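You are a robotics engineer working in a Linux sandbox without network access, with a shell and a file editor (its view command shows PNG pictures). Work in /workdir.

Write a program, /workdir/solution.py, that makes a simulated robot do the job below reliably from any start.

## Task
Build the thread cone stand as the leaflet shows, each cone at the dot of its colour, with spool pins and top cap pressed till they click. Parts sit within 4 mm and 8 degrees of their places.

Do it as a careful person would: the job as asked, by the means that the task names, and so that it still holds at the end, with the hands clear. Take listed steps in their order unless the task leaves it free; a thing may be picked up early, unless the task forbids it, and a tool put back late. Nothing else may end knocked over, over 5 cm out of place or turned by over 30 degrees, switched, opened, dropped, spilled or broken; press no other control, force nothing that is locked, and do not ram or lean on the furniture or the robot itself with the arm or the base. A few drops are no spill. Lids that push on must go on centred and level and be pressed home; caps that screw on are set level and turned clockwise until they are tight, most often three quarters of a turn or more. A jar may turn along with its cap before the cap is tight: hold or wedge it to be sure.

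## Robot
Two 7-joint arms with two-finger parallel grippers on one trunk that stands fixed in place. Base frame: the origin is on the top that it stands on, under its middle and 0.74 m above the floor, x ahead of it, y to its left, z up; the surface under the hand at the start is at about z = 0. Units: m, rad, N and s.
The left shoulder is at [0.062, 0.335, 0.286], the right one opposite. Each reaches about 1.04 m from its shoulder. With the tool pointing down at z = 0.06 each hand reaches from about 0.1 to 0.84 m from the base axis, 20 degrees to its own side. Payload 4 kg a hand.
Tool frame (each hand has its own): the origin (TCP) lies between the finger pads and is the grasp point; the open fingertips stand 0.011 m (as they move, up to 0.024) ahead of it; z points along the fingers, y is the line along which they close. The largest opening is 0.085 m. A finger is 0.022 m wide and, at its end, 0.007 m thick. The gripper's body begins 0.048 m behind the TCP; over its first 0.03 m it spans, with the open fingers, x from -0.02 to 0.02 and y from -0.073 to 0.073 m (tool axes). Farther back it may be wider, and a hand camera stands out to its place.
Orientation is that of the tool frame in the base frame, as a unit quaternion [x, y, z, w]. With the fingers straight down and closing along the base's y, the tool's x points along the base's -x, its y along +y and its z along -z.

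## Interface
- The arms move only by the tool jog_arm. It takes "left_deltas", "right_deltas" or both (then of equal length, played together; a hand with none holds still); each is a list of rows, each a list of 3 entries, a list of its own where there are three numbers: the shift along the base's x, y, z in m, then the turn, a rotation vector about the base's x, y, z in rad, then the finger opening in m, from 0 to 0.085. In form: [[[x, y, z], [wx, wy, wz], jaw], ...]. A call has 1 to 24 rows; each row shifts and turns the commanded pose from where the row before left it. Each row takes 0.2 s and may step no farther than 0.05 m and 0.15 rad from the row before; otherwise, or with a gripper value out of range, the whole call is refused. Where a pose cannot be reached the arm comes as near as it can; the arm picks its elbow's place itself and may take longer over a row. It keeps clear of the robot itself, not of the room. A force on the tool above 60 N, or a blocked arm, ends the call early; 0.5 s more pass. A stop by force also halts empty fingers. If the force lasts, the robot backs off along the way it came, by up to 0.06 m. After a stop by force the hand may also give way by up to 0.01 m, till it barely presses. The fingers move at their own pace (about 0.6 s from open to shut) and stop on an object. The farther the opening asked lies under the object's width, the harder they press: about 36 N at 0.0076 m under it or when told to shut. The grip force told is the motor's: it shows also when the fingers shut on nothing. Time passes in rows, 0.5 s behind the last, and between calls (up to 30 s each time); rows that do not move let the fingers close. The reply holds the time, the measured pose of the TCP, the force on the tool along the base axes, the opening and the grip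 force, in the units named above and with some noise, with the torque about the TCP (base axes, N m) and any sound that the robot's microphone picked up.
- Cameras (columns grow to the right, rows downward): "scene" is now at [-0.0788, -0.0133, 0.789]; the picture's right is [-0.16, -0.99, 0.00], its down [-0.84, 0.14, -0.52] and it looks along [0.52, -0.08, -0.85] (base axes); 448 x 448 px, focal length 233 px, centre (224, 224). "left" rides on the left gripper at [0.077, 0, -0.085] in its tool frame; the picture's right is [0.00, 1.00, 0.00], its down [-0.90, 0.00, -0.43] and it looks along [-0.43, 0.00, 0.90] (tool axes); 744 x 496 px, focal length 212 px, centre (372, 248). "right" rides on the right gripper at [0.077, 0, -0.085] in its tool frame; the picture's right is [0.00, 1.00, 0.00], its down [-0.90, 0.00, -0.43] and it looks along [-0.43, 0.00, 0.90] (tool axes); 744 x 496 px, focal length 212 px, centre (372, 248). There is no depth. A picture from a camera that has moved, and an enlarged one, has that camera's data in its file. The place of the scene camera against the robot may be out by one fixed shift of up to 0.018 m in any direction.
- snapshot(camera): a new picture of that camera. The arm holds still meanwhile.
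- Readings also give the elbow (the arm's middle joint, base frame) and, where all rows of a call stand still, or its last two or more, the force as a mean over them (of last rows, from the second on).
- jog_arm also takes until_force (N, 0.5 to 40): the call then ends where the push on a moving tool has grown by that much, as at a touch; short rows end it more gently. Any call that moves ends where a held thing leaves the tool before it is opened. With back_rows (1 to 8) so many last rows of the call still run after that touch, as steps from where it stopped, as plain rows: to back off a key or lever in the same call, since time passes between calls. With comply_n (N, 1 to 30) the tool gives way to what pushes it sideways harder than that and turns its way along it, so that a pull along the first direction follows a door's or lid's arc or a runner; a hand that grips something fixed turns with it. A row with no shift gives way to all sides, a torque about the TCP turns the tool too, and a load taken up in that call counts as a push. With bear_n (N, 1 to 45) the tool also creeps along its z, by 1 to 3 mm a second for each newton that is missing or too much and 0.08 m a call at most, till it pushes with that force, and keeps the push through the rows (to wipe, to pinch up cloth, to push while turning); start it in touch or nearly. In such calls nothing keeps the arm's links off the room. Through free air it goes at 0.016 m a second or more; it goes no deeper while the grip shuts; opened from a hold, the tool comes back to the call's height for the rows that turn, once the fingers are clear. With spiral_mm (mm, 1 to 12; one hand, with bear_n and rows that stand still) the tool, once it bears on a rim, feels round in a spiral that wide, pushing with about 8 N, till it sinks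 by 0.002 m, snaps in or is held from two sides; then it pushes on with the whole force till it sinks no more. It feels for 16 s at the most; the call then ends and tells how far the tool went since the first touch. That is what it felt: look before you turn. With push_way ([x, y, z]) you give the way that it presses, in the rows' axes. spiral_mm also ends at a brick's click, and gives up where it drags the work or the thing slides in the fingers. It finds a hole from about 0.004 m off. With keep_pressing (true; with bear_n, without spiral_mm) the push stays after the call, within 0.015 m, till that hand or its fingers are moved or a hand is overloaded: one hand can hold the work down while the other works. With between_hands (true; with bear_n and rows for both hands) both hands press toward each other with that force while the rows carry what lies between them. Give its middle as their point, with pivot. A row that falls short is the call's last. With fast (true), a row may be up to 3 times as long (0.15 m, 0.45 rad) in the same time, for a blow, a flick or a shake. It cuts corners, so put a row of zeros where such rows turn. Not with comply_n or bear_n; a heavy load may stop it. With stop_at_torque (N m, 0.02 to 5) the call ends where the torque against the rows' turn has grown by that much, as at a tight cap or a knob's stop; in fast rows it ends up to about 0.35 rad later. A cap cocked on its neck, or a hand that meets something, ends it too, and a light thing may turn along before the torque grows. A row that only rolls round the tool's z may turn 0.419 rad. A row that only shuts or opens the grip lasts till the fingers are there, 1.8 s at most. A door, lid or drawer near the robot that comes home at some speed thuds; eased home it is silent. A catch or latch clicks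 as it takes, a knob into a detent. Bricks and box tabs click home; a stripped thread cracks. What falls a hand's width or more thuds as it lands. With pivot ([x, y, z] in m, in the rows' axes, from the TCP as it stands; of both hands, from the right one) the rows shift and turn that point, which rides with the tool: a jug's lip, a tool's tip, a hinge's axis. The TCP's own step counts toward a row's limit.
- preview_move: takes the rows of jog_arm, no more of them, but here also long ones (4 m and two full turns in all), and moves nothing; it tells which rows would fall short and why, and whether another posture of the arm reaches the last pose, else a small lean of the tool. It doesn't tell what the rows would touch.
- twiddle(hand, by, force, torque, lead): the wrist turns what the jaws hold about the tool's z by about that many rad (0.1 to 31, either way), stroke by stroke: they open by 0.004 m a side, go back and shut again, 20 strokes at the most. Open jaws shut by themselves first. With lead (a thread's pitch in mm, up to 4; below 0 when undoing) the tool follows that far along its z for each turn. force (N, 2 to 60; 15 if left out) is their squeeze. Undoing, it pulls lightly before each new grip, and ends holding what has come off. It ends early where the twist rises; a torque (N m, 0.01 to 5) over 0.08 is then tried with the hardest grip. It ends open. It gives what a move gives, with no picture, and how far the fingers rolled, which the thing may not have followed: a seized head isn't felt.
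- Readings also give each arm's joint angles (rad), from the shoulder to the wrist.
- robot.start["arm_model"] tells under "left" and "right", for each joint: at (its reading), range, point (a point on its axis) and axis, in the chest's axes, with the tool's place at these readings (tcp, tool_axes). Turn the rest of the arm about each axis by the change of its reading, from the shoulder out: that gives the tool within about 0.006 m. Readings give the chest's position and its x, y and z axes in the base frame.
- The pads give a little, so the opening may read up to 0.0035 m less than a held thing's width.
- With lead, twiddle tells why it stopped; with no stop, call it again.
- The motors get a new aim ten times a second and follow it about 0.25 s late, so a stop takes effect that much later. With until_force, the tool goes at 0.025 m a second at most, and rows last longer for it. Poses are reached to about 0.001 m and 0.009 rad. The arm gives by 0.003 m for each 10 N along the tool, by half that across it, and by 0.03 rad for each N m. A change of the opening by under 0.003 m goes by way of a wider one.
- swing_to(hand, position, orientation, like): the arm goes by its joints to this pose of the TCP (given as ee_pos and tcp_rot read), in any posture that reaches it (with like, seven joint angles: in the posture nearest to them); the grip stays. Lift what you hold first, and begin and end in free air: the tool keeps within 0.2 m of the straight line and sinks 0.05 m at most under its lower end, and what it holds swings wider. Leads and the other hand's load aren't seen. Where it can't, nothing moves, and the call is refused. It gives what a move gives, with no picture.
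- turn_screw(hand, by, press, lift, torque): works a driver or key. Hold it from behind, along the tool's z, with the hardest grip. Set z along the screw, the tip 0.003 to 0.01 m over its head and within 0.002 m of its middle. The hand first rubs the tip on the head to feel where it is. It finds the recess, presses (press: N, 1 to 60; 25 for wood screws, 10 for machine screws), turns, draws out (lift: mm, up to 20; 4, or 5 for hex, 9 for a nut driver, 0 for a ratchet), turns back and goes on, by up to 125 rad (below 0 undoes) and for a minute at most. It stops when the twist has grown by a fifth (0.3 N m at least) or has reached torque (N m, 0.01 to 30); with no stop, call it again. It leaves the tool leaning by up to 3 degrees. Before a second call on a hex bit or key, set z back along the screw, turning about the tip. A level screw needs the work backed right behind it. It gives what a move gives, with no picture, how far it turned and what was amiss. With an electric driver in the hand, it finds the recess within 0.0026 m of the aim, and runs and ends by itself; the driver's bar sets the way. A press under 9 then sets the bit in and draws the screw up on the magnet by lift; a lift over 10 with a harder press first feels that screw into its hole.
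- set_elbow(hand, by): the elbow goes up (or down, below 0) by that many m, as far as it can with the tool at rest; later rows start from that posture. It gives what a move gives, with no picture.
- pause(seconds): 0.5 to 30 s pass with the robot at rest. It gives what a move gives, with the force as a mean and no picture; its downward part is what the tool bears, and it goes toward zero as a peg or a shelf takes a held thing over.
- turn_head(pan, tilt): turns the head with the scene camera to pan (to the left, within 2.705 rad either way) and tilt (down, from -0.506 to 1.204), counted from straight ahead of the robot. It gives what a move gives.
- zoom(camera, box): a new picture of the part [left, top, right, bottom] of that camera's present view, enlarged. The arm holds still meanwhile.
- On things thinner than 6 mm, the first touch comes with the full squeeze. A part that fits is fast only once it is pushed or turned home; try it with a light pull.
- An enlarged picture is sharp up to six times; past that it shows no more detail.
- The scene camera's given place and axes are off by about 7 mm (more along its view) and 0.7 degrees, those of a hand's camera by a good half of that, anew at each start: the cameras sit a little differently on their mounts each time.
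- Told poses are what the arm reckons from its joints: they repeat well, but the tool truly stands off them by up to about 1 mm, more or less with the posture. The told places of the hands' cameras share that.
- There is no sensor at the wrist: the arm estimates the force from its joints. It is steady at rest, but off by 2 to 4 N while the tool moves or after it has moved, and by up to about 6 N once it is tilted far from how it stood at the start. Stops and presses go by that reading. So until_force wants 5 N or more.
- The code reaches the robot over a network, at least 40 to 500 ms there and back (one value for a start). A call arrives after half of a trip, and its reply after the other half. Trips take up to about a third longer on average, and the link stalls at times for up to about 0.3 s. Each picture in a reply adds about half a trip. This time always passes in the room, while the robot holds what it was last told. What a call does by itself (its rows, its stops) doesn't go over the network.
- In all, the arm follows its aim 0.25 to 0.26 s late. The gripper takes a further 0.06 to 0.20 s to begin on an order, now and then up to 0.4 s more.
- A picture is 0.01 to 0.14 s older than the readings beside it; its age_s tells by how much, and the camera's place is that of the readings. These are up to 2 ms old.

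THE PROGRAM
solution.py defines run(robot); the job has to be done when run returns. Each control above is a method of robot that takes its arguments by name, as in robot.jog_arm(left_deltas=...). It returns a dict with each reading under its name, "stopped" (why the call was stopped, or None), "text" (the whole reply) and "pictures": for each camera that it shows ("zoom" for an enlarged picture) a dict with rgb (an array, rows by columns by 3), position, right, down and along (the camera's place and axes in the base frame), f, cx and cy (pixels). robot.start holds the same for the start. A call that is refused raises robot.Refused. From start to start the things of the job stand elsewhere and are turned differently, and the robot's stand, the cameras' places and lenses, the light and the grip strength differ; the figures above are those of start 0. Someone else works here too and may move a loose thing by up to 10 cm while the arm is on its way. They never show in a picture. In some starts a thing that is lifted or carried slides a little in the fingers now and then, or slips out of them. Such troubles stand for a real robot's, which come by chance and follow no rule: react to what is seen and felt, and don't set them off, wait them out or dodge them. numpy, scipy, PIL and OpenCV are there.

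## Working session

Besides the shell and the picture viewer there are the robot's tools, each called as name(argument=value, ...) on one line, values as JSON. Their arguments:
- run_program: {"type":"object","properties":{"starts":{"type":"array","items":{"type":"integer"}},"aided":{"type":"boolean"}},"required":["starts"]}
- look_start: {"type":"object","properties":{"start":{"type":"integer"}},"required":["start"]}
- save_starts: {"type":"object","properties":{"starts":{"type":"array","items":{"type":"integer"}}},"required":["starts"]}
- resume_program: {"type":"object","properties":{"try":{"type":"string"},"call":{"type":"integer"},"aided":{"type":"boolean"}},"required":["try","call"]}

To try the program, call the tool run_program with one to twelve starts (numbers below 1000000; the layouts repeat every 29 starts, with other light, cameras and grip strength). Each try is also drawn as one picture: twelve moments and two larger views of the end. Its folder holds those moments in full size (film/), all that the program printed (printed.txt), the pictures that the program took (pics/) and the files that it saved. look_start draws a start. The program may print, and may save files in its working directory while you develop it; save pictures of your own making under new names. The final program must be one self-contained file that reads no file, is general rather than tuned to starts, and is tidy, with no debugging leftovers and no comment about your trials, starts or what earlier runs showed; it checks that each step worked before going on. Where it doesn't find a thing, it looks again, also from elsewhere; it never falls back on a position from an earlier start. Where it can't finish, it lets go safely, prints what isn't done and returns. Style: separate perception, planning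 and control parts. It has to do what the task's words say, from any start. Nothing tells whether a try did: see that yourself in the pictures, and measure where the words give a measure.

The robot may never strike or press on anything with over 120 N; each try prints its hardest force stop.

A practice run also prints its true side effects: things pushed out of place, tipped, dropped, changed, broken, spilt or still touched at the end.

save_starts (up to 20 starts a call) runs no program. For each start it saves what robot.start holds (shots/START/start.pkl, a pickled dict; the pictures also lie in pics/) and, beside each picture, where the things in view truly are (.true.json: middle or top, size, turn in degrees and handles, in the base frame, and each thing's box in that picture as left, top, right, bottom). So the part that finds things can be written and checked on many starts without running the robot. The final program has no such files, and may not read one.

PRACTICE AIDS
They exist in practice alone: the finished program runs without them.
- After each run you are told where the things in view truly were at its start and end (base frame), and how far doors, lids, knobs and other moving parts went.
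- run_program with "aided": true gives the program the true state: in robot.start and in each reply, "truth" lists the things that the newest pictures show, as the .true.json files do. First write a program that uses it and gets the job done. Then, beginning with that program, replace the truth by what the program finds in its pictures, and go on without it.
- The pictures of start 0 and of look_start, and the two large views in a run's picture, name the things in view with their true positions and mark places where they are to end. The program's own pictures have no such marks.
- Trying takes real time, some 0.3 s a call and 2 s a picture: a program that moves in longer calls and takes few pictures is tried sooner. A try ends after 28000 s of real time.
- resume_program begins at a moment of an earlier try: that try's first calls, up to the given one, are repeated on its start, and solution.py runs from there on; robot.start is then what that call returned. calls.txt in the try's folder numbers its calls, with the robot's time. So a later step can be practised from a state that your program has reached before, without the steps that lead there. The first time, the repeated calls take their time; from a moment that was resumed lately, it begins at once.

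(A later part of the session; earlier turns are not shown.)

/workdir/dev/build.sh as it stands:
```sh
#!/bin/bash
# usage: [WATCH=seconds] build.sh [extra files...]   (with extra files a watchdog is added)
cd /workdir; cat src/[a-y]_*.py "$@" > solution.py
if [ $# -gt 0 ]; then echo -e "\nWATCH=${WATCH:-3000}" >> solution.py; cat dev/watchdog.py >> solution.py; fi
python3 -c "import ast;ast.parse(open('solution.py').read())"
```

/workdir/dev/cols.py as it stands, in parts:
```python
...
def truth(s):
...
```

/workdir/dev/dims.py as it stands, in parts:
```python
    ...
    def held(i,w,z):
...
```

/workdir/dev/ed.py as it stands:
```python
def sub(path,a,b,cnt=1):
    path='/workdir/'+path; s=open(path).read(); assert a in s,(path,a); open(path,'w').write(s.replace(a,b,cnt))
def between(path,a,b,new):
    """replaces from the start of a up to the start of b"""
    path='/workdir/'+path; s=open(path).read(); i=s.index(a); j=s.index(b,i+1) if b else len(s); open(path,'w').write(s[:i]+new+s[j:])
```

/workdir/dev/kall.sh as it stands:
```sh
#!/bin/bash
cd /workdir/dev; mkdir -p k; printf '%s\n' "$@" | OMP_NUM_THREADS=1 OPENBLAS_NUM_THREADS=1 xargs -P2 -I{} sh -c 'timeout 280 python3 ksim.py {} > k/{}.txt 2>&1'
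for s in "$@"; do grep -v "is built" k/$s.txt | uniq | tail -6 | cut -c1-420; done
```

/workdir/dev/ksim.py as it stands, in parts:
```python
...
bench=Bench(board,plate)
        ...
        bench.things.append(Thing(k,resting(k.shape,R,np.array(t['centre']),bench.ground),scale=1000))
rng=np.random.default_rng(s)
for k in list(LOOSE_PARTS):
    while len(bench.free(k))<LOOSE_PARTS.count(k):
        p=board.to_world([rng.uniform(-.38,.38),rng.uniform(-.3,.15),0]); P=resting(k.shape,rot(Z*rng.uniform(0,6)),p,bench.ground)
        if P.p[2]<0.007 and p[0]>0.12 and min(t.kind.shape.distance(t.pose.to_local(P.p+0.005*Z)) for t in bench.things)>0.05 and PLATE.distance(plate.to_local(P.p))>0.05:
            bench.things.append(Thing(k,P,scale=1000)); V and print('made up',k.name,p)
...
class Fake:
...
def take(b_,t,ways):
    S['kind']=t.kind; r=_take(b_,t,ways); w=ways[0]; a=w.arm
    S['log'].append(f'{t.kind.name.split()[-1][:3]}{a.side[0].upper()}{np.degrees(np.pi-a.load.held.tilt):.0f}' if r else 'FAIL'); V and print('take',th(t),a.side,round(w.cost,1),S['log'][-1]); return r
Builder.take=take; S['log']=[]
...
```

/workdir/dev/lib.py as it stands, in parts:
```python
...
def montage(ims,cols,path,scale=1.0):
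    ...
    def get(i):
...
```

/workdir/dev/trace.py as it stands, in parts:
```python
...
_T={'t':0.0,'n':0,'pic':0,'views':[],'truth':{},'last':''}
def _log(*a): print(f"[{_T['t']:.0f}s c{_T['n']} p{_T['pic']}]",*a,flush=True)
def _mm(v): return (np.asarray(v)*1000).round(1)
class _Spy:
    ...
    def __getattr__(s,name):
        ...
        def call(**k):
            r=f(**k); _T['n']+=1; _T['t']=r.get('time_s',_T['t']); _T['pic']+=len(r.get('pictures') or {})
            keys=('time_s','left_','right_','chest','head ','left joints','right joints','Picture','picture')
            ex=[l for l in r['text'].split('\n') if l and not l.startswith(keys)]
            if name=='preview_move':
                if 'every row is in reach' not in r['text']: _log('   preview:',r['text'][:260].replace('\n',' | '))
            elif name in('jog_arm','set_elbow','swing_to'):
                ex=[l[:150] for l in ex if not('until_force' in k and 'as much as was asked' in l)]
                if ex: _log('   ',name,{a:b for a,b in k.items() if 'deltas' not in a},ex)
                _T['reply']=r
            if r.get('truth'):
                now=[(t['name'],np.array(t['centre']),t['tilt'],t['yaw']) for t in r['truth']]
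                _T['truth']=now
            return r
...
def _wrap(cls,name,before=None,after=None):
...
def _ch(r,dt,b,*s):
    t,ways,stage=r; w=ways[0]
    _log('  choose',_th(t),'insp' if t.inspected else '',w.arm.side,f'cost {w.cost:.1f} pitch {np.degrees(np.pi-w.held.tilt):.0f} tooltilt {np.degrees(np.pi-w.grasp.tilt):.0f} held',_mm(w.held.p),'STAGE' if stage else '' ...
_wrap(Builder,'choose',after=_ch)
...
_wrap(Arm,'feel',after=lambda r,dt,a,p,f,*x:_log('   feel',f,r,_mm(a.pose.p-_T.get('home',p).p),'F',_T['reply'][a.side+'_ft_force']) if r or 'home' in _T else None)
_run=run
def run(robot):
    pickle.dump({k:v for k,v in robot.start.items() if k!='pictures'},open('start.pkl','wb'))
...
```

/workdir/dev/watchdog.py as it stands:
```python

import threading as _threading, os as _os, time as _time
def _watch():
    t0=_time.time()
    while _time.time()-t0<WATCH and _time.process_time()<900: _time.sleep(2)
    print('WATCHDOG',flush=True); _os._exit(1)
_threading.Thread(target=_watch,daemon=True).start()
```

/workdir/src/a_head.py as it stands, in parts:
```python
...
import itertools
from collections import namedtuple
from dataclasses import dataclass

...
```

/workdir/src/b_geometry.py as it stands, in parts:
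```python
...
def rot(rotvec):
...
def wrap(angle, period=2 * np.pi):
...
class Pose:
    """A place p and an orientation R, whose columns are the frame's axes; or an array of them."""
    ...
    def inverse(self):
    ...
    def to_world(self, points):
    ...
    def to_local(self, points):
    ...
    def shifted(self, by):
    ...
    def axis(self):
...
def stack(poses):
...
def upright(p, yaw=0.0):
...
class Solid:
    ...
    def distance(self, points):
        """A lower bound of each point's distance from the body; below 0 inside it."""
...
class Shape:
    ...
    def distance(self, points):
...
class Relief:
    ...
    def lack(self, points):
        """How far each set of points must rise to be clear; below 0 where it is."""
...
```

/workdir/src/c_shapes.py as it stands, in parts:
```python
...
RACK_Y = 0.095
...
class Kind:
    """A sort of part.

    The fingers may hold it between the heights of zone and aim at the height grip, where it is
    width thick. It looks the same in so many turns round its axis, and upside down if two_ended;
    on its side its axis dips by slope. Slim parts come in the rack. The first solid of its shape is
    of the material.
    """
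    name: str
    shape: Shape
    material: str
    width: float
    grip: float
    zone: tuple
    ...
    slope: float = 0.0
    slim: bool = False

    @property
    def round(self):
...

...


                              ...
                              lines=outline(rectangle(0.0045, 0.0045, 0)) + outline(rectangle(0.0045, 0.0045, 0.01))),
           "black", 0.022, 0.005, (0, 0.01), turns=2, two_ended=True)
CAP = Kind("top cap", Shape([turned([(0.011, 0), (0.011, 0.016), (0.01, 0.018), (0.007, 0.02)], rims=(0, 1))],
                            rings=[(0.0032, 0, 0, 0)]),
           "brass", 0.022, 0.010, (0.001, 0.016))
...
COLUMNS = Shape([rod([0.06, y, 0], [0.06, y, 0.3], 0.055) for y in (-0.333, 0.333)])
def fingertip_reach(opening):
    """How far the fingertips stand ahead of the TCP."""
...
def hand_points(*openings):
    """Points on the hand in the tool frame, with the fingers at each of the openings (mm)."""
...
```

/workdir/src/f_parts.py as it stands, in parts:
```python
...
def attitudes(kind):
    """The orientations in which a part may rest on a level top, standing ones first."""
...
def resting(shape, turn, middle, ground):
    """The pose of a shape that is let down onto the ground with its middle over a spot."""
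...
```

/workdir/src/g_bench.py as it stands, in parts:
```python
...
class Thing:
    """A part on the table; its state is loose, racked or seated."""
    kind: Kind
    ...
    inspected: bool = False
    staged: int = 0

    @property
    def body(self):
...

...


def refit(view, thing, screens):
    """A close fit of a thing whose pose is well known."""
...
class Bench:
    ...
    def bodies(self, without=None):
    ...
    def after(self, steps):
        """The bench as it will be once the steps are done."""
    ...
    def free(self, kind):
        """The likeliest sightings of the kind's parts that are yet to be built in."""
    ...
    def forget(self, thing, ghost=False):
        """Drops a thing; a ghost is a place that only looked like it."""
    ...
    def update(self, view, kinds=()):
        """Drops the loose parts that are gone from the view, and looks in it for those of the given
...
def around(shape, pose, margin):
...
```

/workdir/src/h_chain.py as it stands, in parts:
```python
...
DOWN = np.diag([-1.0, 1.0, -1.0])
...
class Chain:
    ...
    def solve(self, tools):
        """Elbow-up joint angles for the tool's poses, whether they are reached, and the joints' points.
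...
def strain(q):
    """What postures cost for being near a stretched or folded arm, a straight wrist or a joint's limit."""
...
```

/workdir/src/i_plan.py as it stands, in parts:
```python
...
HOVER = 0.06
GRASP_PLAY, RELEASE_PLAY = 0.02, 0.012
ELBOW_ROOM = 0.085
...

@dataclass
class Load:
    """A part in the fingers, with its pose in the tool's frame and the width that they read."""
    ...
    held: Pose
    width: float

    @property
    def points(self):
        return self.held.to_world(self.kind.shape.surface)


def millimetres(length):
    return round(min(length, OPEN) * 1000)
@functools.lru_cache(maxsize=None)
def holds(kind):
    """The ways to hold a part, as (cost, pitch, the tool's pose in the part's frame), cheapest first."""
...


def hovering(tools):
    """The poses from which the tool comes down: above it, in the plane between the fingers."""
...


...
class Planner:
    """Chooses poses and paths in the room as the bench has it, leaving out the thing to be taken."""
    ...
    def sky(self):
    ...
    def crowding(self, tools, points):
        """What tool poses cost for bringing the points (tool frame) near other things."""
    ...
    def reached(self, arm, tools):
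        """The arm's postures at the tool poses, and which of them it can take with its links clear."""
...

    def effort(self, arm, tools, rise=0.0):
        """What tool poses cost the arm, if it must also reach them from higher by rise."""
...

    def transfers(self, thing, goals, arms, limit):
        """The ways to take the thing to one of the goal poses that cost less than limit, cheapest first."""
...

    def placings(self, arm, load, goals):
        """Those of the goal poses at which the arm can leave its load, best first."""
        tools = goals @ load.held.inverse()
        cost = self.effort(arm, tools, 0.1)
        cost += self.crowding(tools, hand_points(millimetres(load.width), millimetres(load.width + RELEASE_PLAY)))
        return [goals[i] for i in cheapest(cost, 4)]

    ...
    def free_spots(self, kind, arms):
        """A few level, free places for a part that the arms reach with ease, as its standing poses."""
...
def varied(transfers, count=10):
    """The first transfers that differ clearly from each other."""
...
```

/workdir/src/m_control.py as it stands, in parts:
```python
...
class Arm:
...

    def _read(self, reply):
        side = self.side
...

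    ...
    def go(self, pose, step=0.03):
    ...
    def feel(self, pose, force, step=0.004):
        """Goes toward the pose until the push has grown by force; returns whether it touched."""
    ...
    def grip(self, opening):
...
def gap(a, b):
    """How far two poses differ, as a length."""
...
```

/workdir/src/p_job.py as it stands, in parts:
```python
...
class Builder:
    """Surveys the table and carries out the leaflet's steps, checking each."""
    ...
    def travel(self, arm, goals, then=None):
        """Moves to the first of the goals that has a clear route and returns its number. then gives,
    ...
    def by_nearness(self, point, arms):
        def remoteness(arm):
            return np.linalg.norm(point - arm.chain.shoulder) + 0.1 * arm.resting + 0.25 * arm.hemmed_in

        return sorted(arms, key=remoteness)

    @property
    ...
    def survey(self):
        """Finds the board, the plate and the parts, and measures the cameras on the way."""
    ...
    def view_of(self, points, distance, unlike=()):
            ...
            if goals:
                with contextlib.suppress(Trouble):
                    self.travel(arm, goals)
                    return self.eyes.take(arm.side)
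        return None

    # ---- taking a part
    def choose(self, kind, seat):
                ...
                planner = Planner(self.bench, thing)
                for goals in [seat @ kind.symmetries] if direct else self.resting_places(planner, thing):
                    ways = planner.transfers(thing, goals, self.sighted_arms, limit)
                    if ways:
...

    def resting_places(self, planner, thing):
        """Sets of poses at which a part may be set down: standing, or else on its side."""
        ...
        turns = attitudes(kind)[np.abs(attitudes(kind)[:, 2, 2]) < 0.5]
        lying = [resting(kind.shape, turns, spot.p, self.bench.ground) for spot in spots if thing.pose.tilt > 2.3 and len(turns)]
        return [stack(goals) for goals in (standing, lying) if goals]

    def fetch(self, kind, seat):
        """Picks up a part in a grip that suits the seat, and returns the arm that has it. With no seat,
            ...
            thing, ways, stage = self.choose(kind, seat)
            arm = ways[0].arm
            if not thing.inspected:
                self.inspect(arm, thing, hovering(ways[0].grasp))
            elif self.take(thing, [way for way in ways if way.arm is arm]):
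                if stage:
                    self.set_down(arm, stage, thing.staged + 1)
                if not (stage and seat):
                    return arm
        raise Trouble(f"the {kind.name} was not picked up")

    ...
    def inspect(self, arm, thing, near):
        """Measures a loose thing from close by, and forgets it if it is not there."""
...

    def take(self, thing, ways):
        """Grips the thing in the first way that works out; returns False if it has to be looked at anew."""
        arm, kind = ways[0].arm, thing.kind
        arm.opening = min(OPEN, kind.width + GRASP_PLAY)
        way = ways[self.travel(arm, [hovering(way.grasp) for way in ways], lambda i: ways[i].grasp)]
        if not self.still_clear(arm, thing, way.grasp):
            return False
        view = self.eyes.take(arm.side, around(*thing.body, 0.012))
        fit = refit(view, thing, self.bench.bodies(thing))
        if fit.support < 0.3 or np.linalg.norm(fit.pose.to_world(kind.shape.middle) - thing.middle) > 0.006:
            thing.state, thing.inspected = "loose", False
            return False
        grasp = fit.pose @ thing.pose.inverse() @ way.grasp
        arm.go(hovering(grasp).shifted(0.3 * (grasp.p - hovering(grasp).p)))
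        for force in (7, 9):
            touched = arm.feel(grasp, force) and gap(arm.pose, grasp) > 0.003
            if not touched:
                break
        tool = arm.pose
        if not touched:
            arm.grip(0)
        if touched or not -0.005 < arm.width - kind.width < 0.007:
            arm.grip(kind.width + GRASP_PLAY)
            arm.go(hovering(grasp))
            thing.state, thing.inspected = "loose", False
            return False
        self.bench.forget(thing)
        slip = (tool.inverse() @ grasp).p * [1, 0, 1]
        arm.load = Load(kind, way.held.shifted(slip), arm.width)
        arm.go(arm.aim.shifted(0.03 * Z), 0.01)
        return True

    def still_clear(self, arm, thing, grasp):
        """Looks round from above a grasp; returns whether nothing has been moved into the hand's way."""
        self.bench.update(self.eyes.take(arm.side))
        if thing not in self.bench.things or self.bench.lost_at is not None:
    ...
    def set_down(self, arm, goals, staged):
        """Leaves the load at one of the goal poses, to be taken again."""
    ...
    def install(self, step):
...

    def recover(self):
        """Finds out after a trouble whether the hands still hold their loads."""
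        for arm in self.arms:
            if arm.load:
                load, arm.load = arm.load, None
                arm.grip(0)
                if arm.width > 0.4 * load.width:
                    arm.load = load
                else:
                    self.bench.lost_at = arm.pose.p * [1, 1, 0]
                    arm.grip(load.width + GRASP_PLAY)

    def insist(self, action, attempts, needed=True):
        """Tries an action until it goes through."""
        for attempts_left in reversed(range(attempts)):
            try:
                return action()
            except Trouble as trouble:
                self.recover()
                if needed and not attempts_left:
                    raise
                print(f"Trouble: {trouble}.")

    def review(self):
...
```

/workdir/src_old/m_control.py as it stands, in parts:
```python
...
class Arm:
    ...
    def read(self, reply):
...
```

```bash
cd /workdir/dev && python3 - <<'E'
from cols import *
for s in range(20):
    T=truth(s); names=[t['name'] for t in T]
    m=[t for t in T if t['name'].endswith('r mast')]; yaw=np.radians(m[0]['yaw'])
    board=upright((np.array(m[0]['centre'])+m[1]['centre'])/2*[1,1,0],yaw)@Pose([0,-RACK_Y,0])
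    o=[]
    for n in('thread guide bar','top cap','mast joiner'):
        t=[t for t in T if t['name']==n]
        o.append(f"{n[-3:]} {board.to_local(t[0]['centre']).round(3)} y{wrap(t[0]['yaw']-m[0]['yaw'],180):.0f} T{t[0]['tilt']}" if t else f'{n[-3:]} -')
    print(s,board.p[:2].round(2),*o)
d=pickle.load(open('/workdir/shots/11/start.pkl','rb'))
montage([d['pictures'][c]['rgb'][0:330,:] for c in('left','right')],1,'/workdir/m1.png',1.4)
E
```

```text
0 [ 0.36 -0.12] bar [-0.06  -0.162  0.011] y15 T0 cap - ner [-0.337  0.137  0.03 ] y10 T0
1 [0.36 0.08] bar [-0.    -0.14   0.011] y2 T0 cap - ner [-0.232  0.082  0.03 ] y-6 T0
2 [ 0.36 -0.02] bar [-0.102 -0.171  0.011] y34 T0 cap - ner [ 0.067 -0.188  0.03 ] y-11 T0
3 [0.36 0.03] bar [-0.093 -0.132  0.011] y-5 T0 cap - ner [-0.123 -0.21   0.024] y-41 T0
4 [0.36 0.08] bar [ 0.079 -0.117  0.011] y7 T0 cap - ner [0.027 0.054 0.03 ] y-43 T0
5 [ 0.36 -0.02] bar [ 0.049 -0.197  0.011] y35 T4 cap - ner [-0.102 -0.152  0.03 ] y52 T0
6 [0.36 0.03] bar [ 0.156 -0.23   0.01 ] y-85 T2 cap - ner [-0.159 -0.21   0.024] y50 T0
7 [0.36 0.03] bar [-0.    -0.116  0.011] y-2 T0 cap - ner [-0.201 -0.241  0.024] y59 T0
8 [ 0.36 -0.12] bar [-0.    -0.14   0.011] y2 T0 cap - ner [-0.22 -0.15  0.03] y-58 T0
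9 [ 0.36 -0.02] bar [-0.083 -0.212  0.009] y-14 T6 cap - ner [-0.29  -0.151  0.03 ] y-55 T0
10 [ 0.36 -0.02] bar [ 0.214 -0.173  0.011] y2 T0 cap - ner [-0.417  0.042  0.024] y-27 T0
11 [ 0.36 -0.02] bar [0.034 0.053 0.011] y-5 T0 cap - ner [-0.237  0.035  0.03 ] y35 T0
12 [0.57 0.01] bar [-0.062 -0.11   0.011] y4 T0 cap - ner [-0.09  -0.222  0.024] y1 T0
13 [0.36 0.08] bar [-0.034 -0.142  0.011] y-19 T0 cap - ner [-0.264 -0.149  0.03 ] y3 T0
14 [ 0.36 -0.02] bar [-0.    -0.14   0.011] y2 T0 cap - ner [-0.204  0.035  0.03 ] y-76 T0
15 [0.57 0.01] bar [ 0.077 -0.268  0.005] y16 T0 cap - ner [-0.4   -0.118  0.024] y2 T0
16 [0.57 0.01] bar [-0.14  -0.284  0.005] y16 T0 cap - ner [0.126 0.048 0.03 ] y51 T0
17 [0.62 0.06] bar [ 0.    -0.14   0.011] y2 T0 cap - ner [0.01 0.05 0.03] y-72 T0
18 [ 0.36 -0.02] bar [ 0.067 -0.19   0.011] y-27 T5 cap - ner [-0.279  0.155  0.03 ] y86 T0
19 [0.62 0.06] bar [-0.254 -0.172  0.011] y-23 T0 cap - ner [-0.044 -0.252  0.024] y78 T0
```

View /workdir/m1.png

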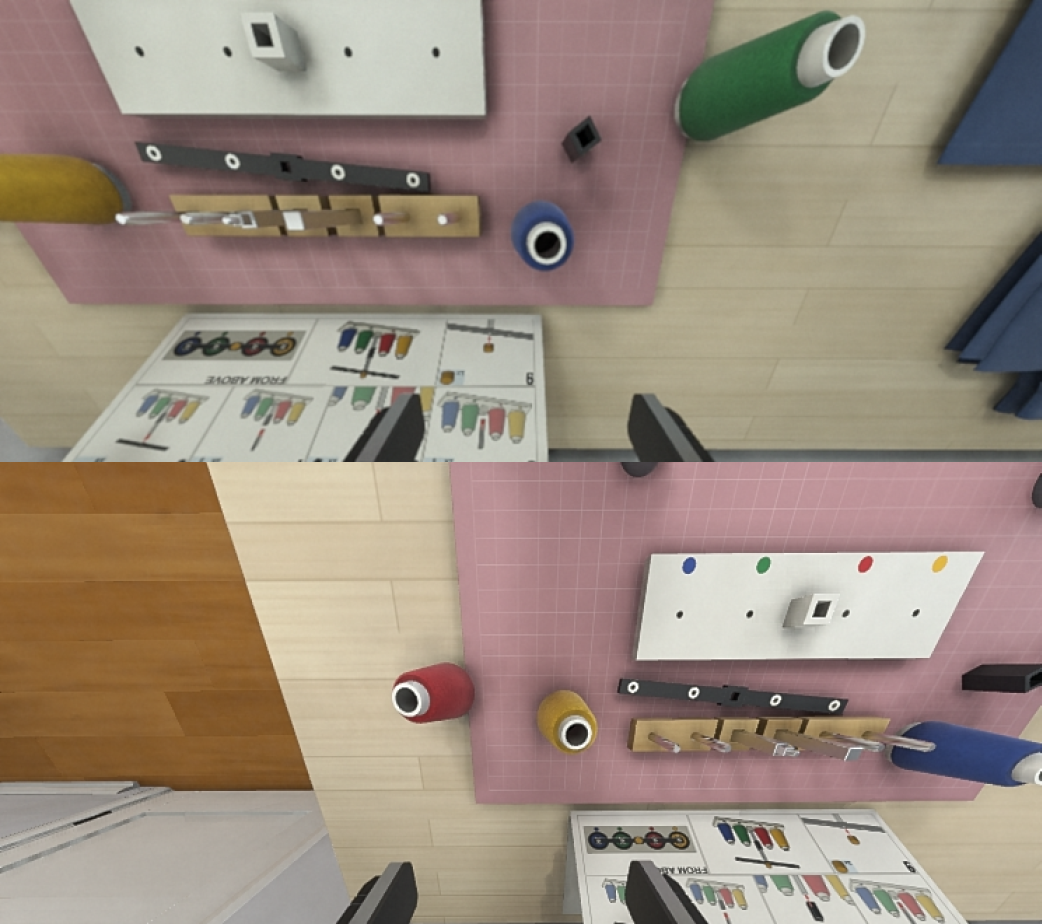

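```bash
cd /workdir/dev && python3 - <<'E'
from ed import *
between('src/i_plan.py','GRASP_PLAY, RELEASE_PLAY','@dataclass\nclass Load','''GRASP_PLAY, TIGHT_PLAY, RELEASE_PLAY = 0.02, 0.009, 0.012
ELBOW_ROOM = 0.085
STAND_ROOM = 0.15

# A way to hold a part: the tool's pose in the part's frame, the part's width there, and the
# opening with which the fingers come down.
Hold = namedtuple("Hold", "cost pitch pose width opening")

# A way to move a part: the arm takes it at the tool pose grasp.
Transfer = namedtuple("Transfer", "cost arm grasp hold")


''')
between('src/i_plan.py','def holds(kind)','def hovering','''def holds(kind, anyhow):
    """The ways to hold a part, cheapest first; with anyhow also those that only do to put it aside."""
    tip = fingertip_reach(kind.width)
    zone = np.outer(np.arange(*kind.zone, 0.0005), Z)
    enough = min(0.017, 0.8 * np.ptp(kind.zone))
    found = []
    for pitch in np.radians([0] + [side * a for a in (12, 24, 35, 45, 55, 70, 90, 115, 135) for side in (1, -1)]):
        turn = rot(-Y * pitch) @ DOWN
        for depth, aside in itertools.product((0.012, 0.007, 0.0033, 0.001, -0.002, -0.0045, -0.0065),
                                              (0, -0.006, 0.006) if abs(pitch) > 0.3 else (0,)):
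            pose = Pose(kind.grip * Z + turn @ [aside, 0, depth - tip], turn)
            x, _, z = pose.to_local(zone).T
            covered = 0.0005 * ((np.abs(x) < 0.0105) & (z < tip - 0.0005) & (z > tip - 0.036)).sum()
            if covered >= 0.004:
                cost = 3 * min(pitch ** 2, 1.5 * abs(pitch)) + 3 * (1 - min(covered / enough, 1)) ** 2
                cost += 40 * abs(aside) + 10 * (0.012 - depth) + 0.1 * (pitch < 0)
                found.append(Hold(cost, pitch, pose, kind.width, kind.width + GRASP_PLAY))
    found += [Hold(hold.cost + 2 + 15 * abs(x), hold.pitch, hold.pose.shifted(x * X), width, width + GRASP_PLAY)
              for hold in found if abs(hold.pitch) < 0.5 for x, width in kind.spare_grips if anyhow]
    found += [hold._replace(cost=hold.cost + 1.2, opening=hold.width + TIGHT_PLAY) for hold in found]
    return sorted(found, key=lambda hold: hold.cost)


''')
between('src/i_plan.py','    def transfers(','    def placings(','''    def transfers(self, thing, goals, arms, limit, anyhow=False):
        """The ways to take the thing to one of the goal poses that cost less than limit, cheapest first."""
        sources = thing.pose @ thing.kind.symmetries
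        found, efforts = [], {}
        for hold in holds(thing.kind, anyhow):
            if hold.cost > limit:
                break
            grasps, places = sources @ hold.pose, goals @ hold.pose
            alike = hold.pitch, hold.pose.p[0].round(1)
            if alike not in efforts:
                efforts[alike] = [(arm, self.effort(arm, grasps, 0.1) + 0.4 * arm.resting + 2 * arm.hemmed_in,
                                   self.effort(arm, places, 0.1)) for arm in arms]
            able = [entry for entry in efforts[alike] if hold.cost + entry[1].min() + entry[2].min() < limit]
            if not able:
                continue
            taking, leaving = (hand_points(millimetres(hold.width), millimetres(opening))
                               for opening in (hold.opening, hold.width + RELEASE_PLAY))
            take = hold.cost + self.crowding(grasps, taking) + 0.5 * (np.pi - grasps.tilt) + 6 * grasps.R[:, 2, 1] ** 2
            leave = self.crowding(places, leaving) if take.min() < limit else np.inf
            for arm, there, back in able:
                cost = take + there + (leave + back).min()
                found += [Transfer(cost[i], arm, grasps[i], hold) for i in np.flatnonzero(cost < limit)]
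            if found:
                limit = min(limit, min(way.cost for way in found) + 2.5)
        return varied(sorted(found, key=lambda way: way.cost))

''')
sub('src/c_shapes.py','''Slim parts come in the rack. The first solid of its shape is
    of the material.''','''Slim parts come in the rack. The first solid of its shape is
    of the material. Spare grips are (x, width) pairs, off its axis.''')
sub('src/c_shapes.py','    slim: bool = False\n','    slim: bool = False\n    spare_grips: tuple = ()\n')
sub('src/c_shapes.py','(0, 0.01), turns=2, two_ended=True)','(0, 0.01), turns=2, two_ended=True,\n           spare_grips=tuple((x, 0.016) for x in (0.035, 0.06, 0.09, 0.12)))')
sub('src/p_job.py','self.sighted_arms, limit)','self.sighted_arms, limit, anyhow=not direct)')
between('src/p_job.py','    def take(self','    def still_clear','''    def take(self, thing, ways):
        """Grips the thing in the first way that works out; returns False if it has to be looked at anew."""
        arm, kind = ways[0].arm, thing.kind
        arm.opening = ways[0].hold.opening
        way = ways[self.travel(arm, [hovering(way.grasp) for way in ways], lambda i: ways[i].grasp)]
        if arm.opening != way.hold.opening:
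            arm.grip(way.hold.opening)
        if not self.still_clear(arm, thing, way.grasp):
            return False
        view = self.eyes.take(arm.side, around(*thing.body, 0.012))
        fit = refit(view, thing, self.bench.bodies(thing))
        if fit.support < 0.3 or np.linalg.norm(fit.pose.to_world(kind.shape.middle) - thing.middle) > 0.006:
            thing.state, thing.inspected = "loose", False
            return False
        grasp = fit.pose @ thing.pose.inverse() @ way.grasp
        arm.go(hovering(grasp).shifted(0.3 * (grasp.p - hovering(grasp).p)))
        for force in (7, 9):
            touched = arm.feel(grasp, force) and gap(arm.pose, grasp) > 0.003
            if not touched:
                break
        tool = arm.pose
        if not touched:
            arm.grip(0)
        if touched or not -0.005 < arm.width - way.hold.width < 0.007:
            arm.grip(way.hold.opening)
            arm.go(hovering(grasp))
            thing.state, thing.inspected = "loose", False
            return False
        self.bench.forget(thing)
        slip = (tool.inverse() @ grasp).p * [1, 0, 1]
        arm.load = Load(kind, way.hold.pose.inverse().shifted(slip), arm.width)
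        arm.go(arm.aim.shifted(0.03 * Z), 0.01)
        return True

''')
sub('dev/trace.py',"pitch {np.degrees(np.pi-w.held.tilt):.0f} tooltilt {np.degrees(np.pi-w.grasp.tilt):.0f} held',_mm(w.held.p)","pitch {np.degrees(w.hold.pitch):.0f} tooltilt {np.degrees(np.pi-w.grasp.tilt):.0f} open {w.hold.opening:.3f} hold',_mm(w.hold.pose.p)")
sub('dev/ksim.py',"S['kind']=t.kind;","S['kind']=ways[0].hold;")
sub('dev/ksim.py',"{np.degrees(np.pi-a.load.held.tilt):.0f}'","{np.degrees(np.pi-a.load.held.tilt):.0f}'+'t'*(w.hold.opening-w.hold.width<0.015)+'x'*int(abs(w.hold.pose.p[0])>0.03)")
sub('dev/ksim.py',"and p[0]>0.12 and","and p[0]>0.12 and COLUMNS.distance(p)>0.035 and")
sub('dev/ksim.py',"rng=np.random.default_rng(s)\n","rng=np.random.default_rng(s+int(os.environ.get('SEED',0)))\nif s==0: bench.things.append(Thing(CAP,resting(CAP.shape,rot(Z*0.7)@rot(Y*np.pi/2),np.array([0.147,-0.37,0]),bench.ground),scale=1000))\n")
E
./kall.sh 11 12 0 19
cat > t12.py <<'E'
import sys
exec(open('ksim.py').read().split("if __name__=='__main__':")[0])
b=Builder(Fake()); b.survey()
b.bench=bench=bench.after(b.steps[:16]); t=bench.free(CAP)[0]; t.inspected=True
_f=Planner._feasible
def f(s,arm,path):
    r=_f(s,arm,path); q,ok=s.reached(arm,path); print(' feas',r,''.join('#' if x else '.' for x in ok),''.join('#' if x else '.' for x in arm.chain.solve(path)[1]),path.p[:,2].max().round(2),path.p[-1],q[-1].round(1)); return r
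Planner._feasible=f
b.install(b.steps[16])
E
timeout 100 python3 t12.py 19 -v 2>&1 | cut -c1-250| head -24
```

```text
11 t 534 calls 283 elb 2 wall 0.218 arms 0.114 cpu 45 pinR0 pinR0 pinR0 pinR0 holR0 holL0 holL12 holR12 barR0tx stage conL0 conR0 conR0 conR0 masR0 joiR0 masR0 barR0 capR0 []
12 t 532 calls 288 elb 0 wall 0.113 arms 0.258 cpu 45 pinR0 pinR0 pinR12 pinR24 holR0 holR12 holR0 holL45 stage holR12 barR0t stage conR35 conR45 conR0 conR12 masR0 joiR0 masR12 barR0 capR12 []
Trouble: the top cap cannot be taken where it is.
Trouble: no top cap is to be found.
Stopped no top cap is to be found
Not in place: top cap.
0 t 486 calls 258 elb 0 wall 0.206 arms 0.133 cpu 42 pinR0 pinR0 pinR0 pinR0 holR0 holR0 holL12 holR12 conR12 conR0 conR0 conR0 masR0 joiR12 masR0 barL0 []
Trouble: the right arm finds no way.
Stopped the right arm finds no way
Not in place: top cap.
19 t 492 calls 263 elb 5 wall 0.138 arms 0.079 cpu 50 pinR0 pinR12 pinR24 pinR35 holR0 holR12 holR12 holR24 conR0 conL24 conR12 conR55 stage conR24 masR12 joiR12 masR24 barR12 []
made up top cap [ 0.8335 -0.0016  0.    ]
== top cap 42
 feas False ###########....# ###########....# 0.29 [ 0.8297 -0.0089  0.0983] [ 0.2  1.2  0.   0.5 -0.5  1.  -2.1]
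 feas False ########################################............# ########################################............# 0.29 [ 0.8297 -0.0089  0.0983] [ 0.2  1.2  0.   0.5 -0.5  1.  -2.1]
 feas False ######################################.......# ######################################.......# 0.29 [ 0.8297 -0.0089  0.0983] [ 0.2  1.2  0.   0.5 -0.5  1.  -2.1]
 feas False #####################.# #####################.# 0.28 [ 0.8297 -0.0089  0.0983] [ 0.2  1.2  0.   0.5 -0.5  1.  -2.1]
 feas False #############################################################.# #############################################################.# 0.27 [ 0.8297 -0.0089  0.0983] [ 0.2  1.2  0.   0.5 -0.5  1.  -2.1]
 feas False ######################################################.# ######################################################.# 0.27 [ 0.8297 -0.0089  0.0983] [ 0.2  1.2  0.   0.5 -0.5  1.  -2.1]
 feas False ##########################.# ##########################.# 0.29 [ 0.8297 -0.0089  0.0983] [ 0.2  1.2  0.   0.5 -0.5  1.  -2.1]
 feas False #####################################################################.# #####################################################################.# 0.29 [ 0.8297 -0.0089  0.0983] [ 0.2  1.2  0.   0.5 -0.5  1.  -2.1]
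 feas False ##############################################################.# ##############################################################.# 0.29 [ 0.8297 -0.0089  0.0983] [ 0.2  1.2  0.   0.5 -0.5  1.  -2.1]
 feas False #####################.# #####################.# 0.29 [ 0.8297 -0.0089  0.0983] [ 0.2  1.2  0.   0.5 -0.5  1.  -2.1]
 feas False ################################################################.# ################################################################.# 0.29 [ 0.8297 -0.0089  0.0983] [ 0.2  1.2  0.   0.5 -0.5  1.  -2.1]
 feas False #########################################################.# #########################################################.# 0.29 [ 0.8297 -0.0089  0.0983] [ 0.2  1.2  0.   0.5 -0.5  1.  -2.1]
 feas False ##################.....# ##################.....# 0.29 [ 0.8313 -0.0059  0.0934] [ 0.2  1.3  0.   0.5 -0.5  1.   1.1]
 feas False ######################........# ######################........# 0.29 [ 0.8313 -0.0059  0.0934] [ 0.2  1.3  0.   0.5 -0.5  1.   1.1]
 feas False ###################################################................# ###################################################................# 0.29 [ 0.8313 -0.0059  0.0934] [ 0.2  1.3  0.   0.5 -0.5  1.   1.1]
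 feas False #################################.# #################################.# 0.28 [ 0.8313 -0.0059  0.0934] [ 0.2  1.3  0.   0.5 -0.5  1.   1.1]
 feas False ########################################.# ########################################.# 0.28 [ 0.8313 -0.0059  0.0934] [ 0.2  1.3  0.   0.5 -0.5  1.   1.1]
 feas False #############################################################################.# #############################################################################.# 0.27 [ 0.8313 -0.0059  0.0934] [ 0.2  1.3  0.   0.5 -0.5  1.   1.1]
 feas False ########################################.# ########################################.# 0.29 [ 0.8313 -0.0059  0.0934] [ 0.2  1.3  0.   0.5 -0.5  1.   1.1]
 feas False ###############################################.# ###############################################.# 0.29 [ 0.8313 -0.0059  0.0934] [ 0.2  1.3  0.   0.5 -0.5  1.   1.1]
 feas False ####################################################################################.# ####################################################################################.# 0.29 [ 0.8313 -0.0059  0.0934] [ 0.2  1.3  0.   0.5 -0.5  1.   1
 feas False ####################################.# ####################################.# 0.29 [ 0.8313 -0.0059  0.0934] [ 0.2  1.3  0.   0.5 -0.5  1.   1.1]
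```

```bash
cd /workdir/dev && python3 - <<'E'
from ed import *
between('src/i_plan.py','    def effort(','    def transfers(','''    def effort(self, arm, tools, points=None):
        """What tool poses cost the arm; with points (tool frame) it must also be able to lift these clear."""
        lifted = tools if points is None else tools.shifted(np.outer(self.sky.lack(tools.to_world(points)) + 0.01, Z))
        q, reached = self.reached(arm, stack([tools, lifted]))
        cost = np.where(reached, strain(q), np.inf).reshape(2, -1).max(axis=0)
        return cost + 0.06 * np.abs(q[:len(cost), 6] - arm.joints[6])

''')
sub('src/i_plan.py','''                efforts[alike] = [(arm, self.effort(arm, grasps, 0.1) + 0.4 * arm.resting + 2 * arm.hemmed_in,
                                   self.effort(arm, places, 0.1)) for arm in arms]
''','''                bulk = np.r_[hand_points(millimetres(hold.opening)), hold.pose.to_local(thing.kind.shape.corners)]
                efforts[alike] = [(arm, self.effort(arm, grasps, bulk) + arm.reluctance + thing.setbacks[arm, hold.pitch],
                                   self.effort(arm, places, bulk)) for arm in arms]
''')
sub('src/i_plan.py','''        cost = self.effort(arm, tools, 0.1)
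        cost += self.crowding(tools, hand_points(millimetres(load.width), millimetres(load.width + RELEASE_PLAY)))
''','''        hand = hand_points(millimetres(load.width), millimetres(load.width + RELEASE_PLAY))
        cost = self.effort(arm, tools, np.r_[hand, load.points]) + self.crowding(tools, hand)
''')
sub('src/m_control.py','''    def _read(self, reply):''','''    @property
    def reluctance(self):
        """What it costs to call on this arm rather than the other."""
        return 0.4 * self.resting + 2 * self.hemmed_in

    def _read(self, reply):''')
sub('src/p_job.py','''        def remoteness(arm):
            return np.linalg.norm(point - arm.chain.shoulder) + 0.1 * arm.resting + 0.25 * arm.hemmed_in

        return sorted(arms, key=remoteness)
''','''        return sorted(arms, key=lambda arm: np.linalg.norm(point - arm.chain.shoulder) + 0.15 * arm.reluctance)
''')
sub('src/g_bench.py','    staged: int = 0\n','    staged: int = 0\n    setbacks: Counter = field(default_factory=Counter)\n')
sub('src/g_bench.py','''its state is loose, racked or seated."""''','''its state is loose, racked or seated. Setbacks holds, by arm and pitch,
    the added cost of the grips that have failed on it."""''')
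sub('src/a_head.py','import namedtuple','import Counter, namedtuple')
sub('src/a_head.py','import dataclass','import dataclass, field')
sub('src/p_job.py','if thing.pose.tilt > 2.3 and len(turns)]','if thing.pose.tilt > 0.8 and len(turns)]')
sub('src/p_job.py','''            arm = ways[0].arm
            if not thing.inspected:
                self.inspect(arm, thing, hovering(ways[0].grasp))
            elif self.take(thing, [way for way in ways if way.arm is arm]):
                if stage:
                    self.set_down(arm, stage, thing.staged + 1)
                if not (stage and seat):
                    return arm
''','''            arm, ways = ways[0].arm, [way for way in ways if way.arm is ways[0].arm]
            try:
                if not thing.inspected:
                    self.inspect(arm, thing, hovering(ways[0].grasp))
                elif self.take(thing, ways):
                    if stage:
                        self.set_down(arm, stage, thing.staged + 1)
                    if not (stage and seat):
                        return arm
            except Trouble:
                thing.setbacks.update({(arm, way.hold.pitch): 3 for way in ways})
                raise
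''')
sub('src/p_job.py','''            arm.grip(way.hold.opening)
            arm.go(hovering(grasp))
''','''            arm.grip(way.hold.opening)
            arm.go(hovering(grasp))
            thing.setbacks[arm, way.hold.pitch] += 1
''')
sub('src/i_plan.py','''    width: float

    @property
    def points''','''    width: float
    setbacks: int = 0

    @property
    def points''')
between('src/p_job.py','    def recover(','    def insist(','''    def recover(self):
        """Finds out after a trouble whether the hands still hold their loads, and sets down one that
        has failed twice, to take it anew."""
        for arm in self.arms:
            if arm.load:
                load, arm.load = arm.load, None
                arm.grip(0)
                if arm.width > 0.4 * load.width:
                    arm.load = load
                    load.setbacks += 1
                    if load.setbacks > 1:
                        self.unload(arm)
                else:
                    self.bench.lost_at = arm.pose.p * [1, 1, 0]
                    arm.grip(load.width + GRASP_PLAY)

    def unload(self, arm):
        """Sets the load down wherever the arm can."""
        for goals in self.resting_places(Planner(self.bench), arm.load.kind, True):
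            with contextlib.suppress(Trouble):
                return self.set_down(arm, goals, 1)

''')
between('src/p_job.py','    def resting_places(','    def fetch(','''    def resting_places(self, planner, kind, may_lie):
        """Sets of poses at which a part may be set down: standing, or else on its side."""
        spots = planner.free_spots(kind, [arm for arm in self.sighted_arms if not arm.hemmed_in] or self.arms)
        standing = [spot @ kind.symmetries for spot in spots]
        turns = attitudes(kind)[np.abs(attitudes(kind)[:, 2, 2]) < 0.5]
        lying = [resting(kind.shape, turns, spot.p, self.bench.ground) for spot in spots if may_lie and len(turns)]
        return [stack(goals) for goals in (standing, lying) if goals]

''')
sub('src/p_job.py','''                for goals in [seat @ kind.symmetries] if direct else self.resting_places(planner, thing):
''','''                if not direct and thing.staged > 2:
                    continue
                for goals in [seat @ kind.symmetries] if direct else self.resting_places(planner, kind, thing.pose.tilt > 0.8):
''')
sub('src/p_job.py','''            with contextlib.suppress(Trouble):
                if arm.load:
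                    thing = Thing(arm.load.kind, arm.pose @ arm.load.held)
                    self.set_down(arm, stack(self.resting_places(Planner(self.bench), thing)), 0)
''','''            if arm.load:
                self.unload(arm)
''')
E
./kall.sh 0 19 12 15 16 17; ./build.sh dev/trace.py
```

```text
Trouble: the top cap cannot be taken where it is.
Trouble: no top cap is to be found.
Stopped no top cap is to be found
Not in place: top cap.
0 t 460 calls 251 elb 0 wall 0.219 arms 0.180 cpu 43 pinR0 pinR0 pinR0 pinR0 holR0 holR0 holR24 holR12 conR12 conR0 conR0 conR0 masR0 joiR12 masR0 barL0 []
19 t 513 calls 275 elb 2 wall 0.138 arms 0.188 cpu 47 pinR0 pinR12 pinR24 pinR35 holR0 holR24 holR12 holR24 conR0 conL35 conR12 conR55 stage conR24 masR24 joiR0 masR24 barR12 capR45 []
12 t 535 calls 291 elb 2 wall 0.113 arms 0.264 cpu 45 pinR0 pinR0 pinR12 pinR24 holR0 holR12 holR0 holL45 stage holR12 barR0t stage conR35 conR45 conR0 conR12 masR0 joiR0 masR12 barR0 capR12 []
15 t 464 calls 254 elb 1 wall 0.118 arms 0.218 cpu 38 pinR0 pinR0 pinR12 pinR24 holR0 holR0 holR24 holR12 conR0 conR35 conR55 conR12 masR0 joiR12 masR12 barR0 capR12 []
16 t 477 calls 258 elb 1 wall 0.084 arms 0.208 cpu 44 pinR0 pinR0 pinR24 pinR24 holR0 holR0 holR0 holR24 conR0 conR35 conR0 conR45 masR0 joiL12 masR12 barR0 capR55 []
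17 t 473 calls 258 elb 1 wall 0.077 arms 0.249 cpu 46 pinR0 pinR12 pinR24 pinR35 holR12 holR0 holR12 holR24 conR0 conR55 conR12 conR45 masR24 joiL0 masR24 barR12 capR12 []
```

```bash
cd /workdir/dev && python3 - <<'E'
from ed import *
sub('dev/trace.py','''def _log(*a): print(f"[{_T['t']:.0f}s c{_T['n']} p{_T['pic']}]",*a,flush=True)''','''_LOG=open('log.txt','w'); _print=print
def _log(*a): _print(f"[{_T['t']:.0f}s c{_T['n']}]",*a,file=_LOG,flush=True)
def print(*a): _log('PRINT',*a); _print(*a,flush=True)''')
sub('dev/trace.py',"ex=[l[:150] for l in ex if not('until_force' in k and 'as much as was asked' in l)]","ex=[l[:150] for l in ex if not('until_force' in k and 'as much as was asked' in l) and not(name=='set_elbow' and 'out of reach' in l)]\n                if name=='set_elbow': _log('   elbow',k['hand'],r[k['hand']+'_elbow'])")
sub('dev/trace.py',"_run=run\n","""_wrap(Builder,'set_down',before=lambda b,a,*r:_log('  set_down',a.side))
_wrap(Builder,'park',before=lambda b,a:None if a.resting else _log('  park',a.side))
_wrap(Builder,'view_of',after=lambda r,dt,b,p,*a:_log('  view_of',p.mean(0).round(2),r and f'v{r.number}'))
_wrap(Builder,'review',before=lambda b:_log('== REVIEW'))
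_run=run
""")
E
WATCH=4200 ./build.sh dev/trace.py
```

```text
(no output)
```

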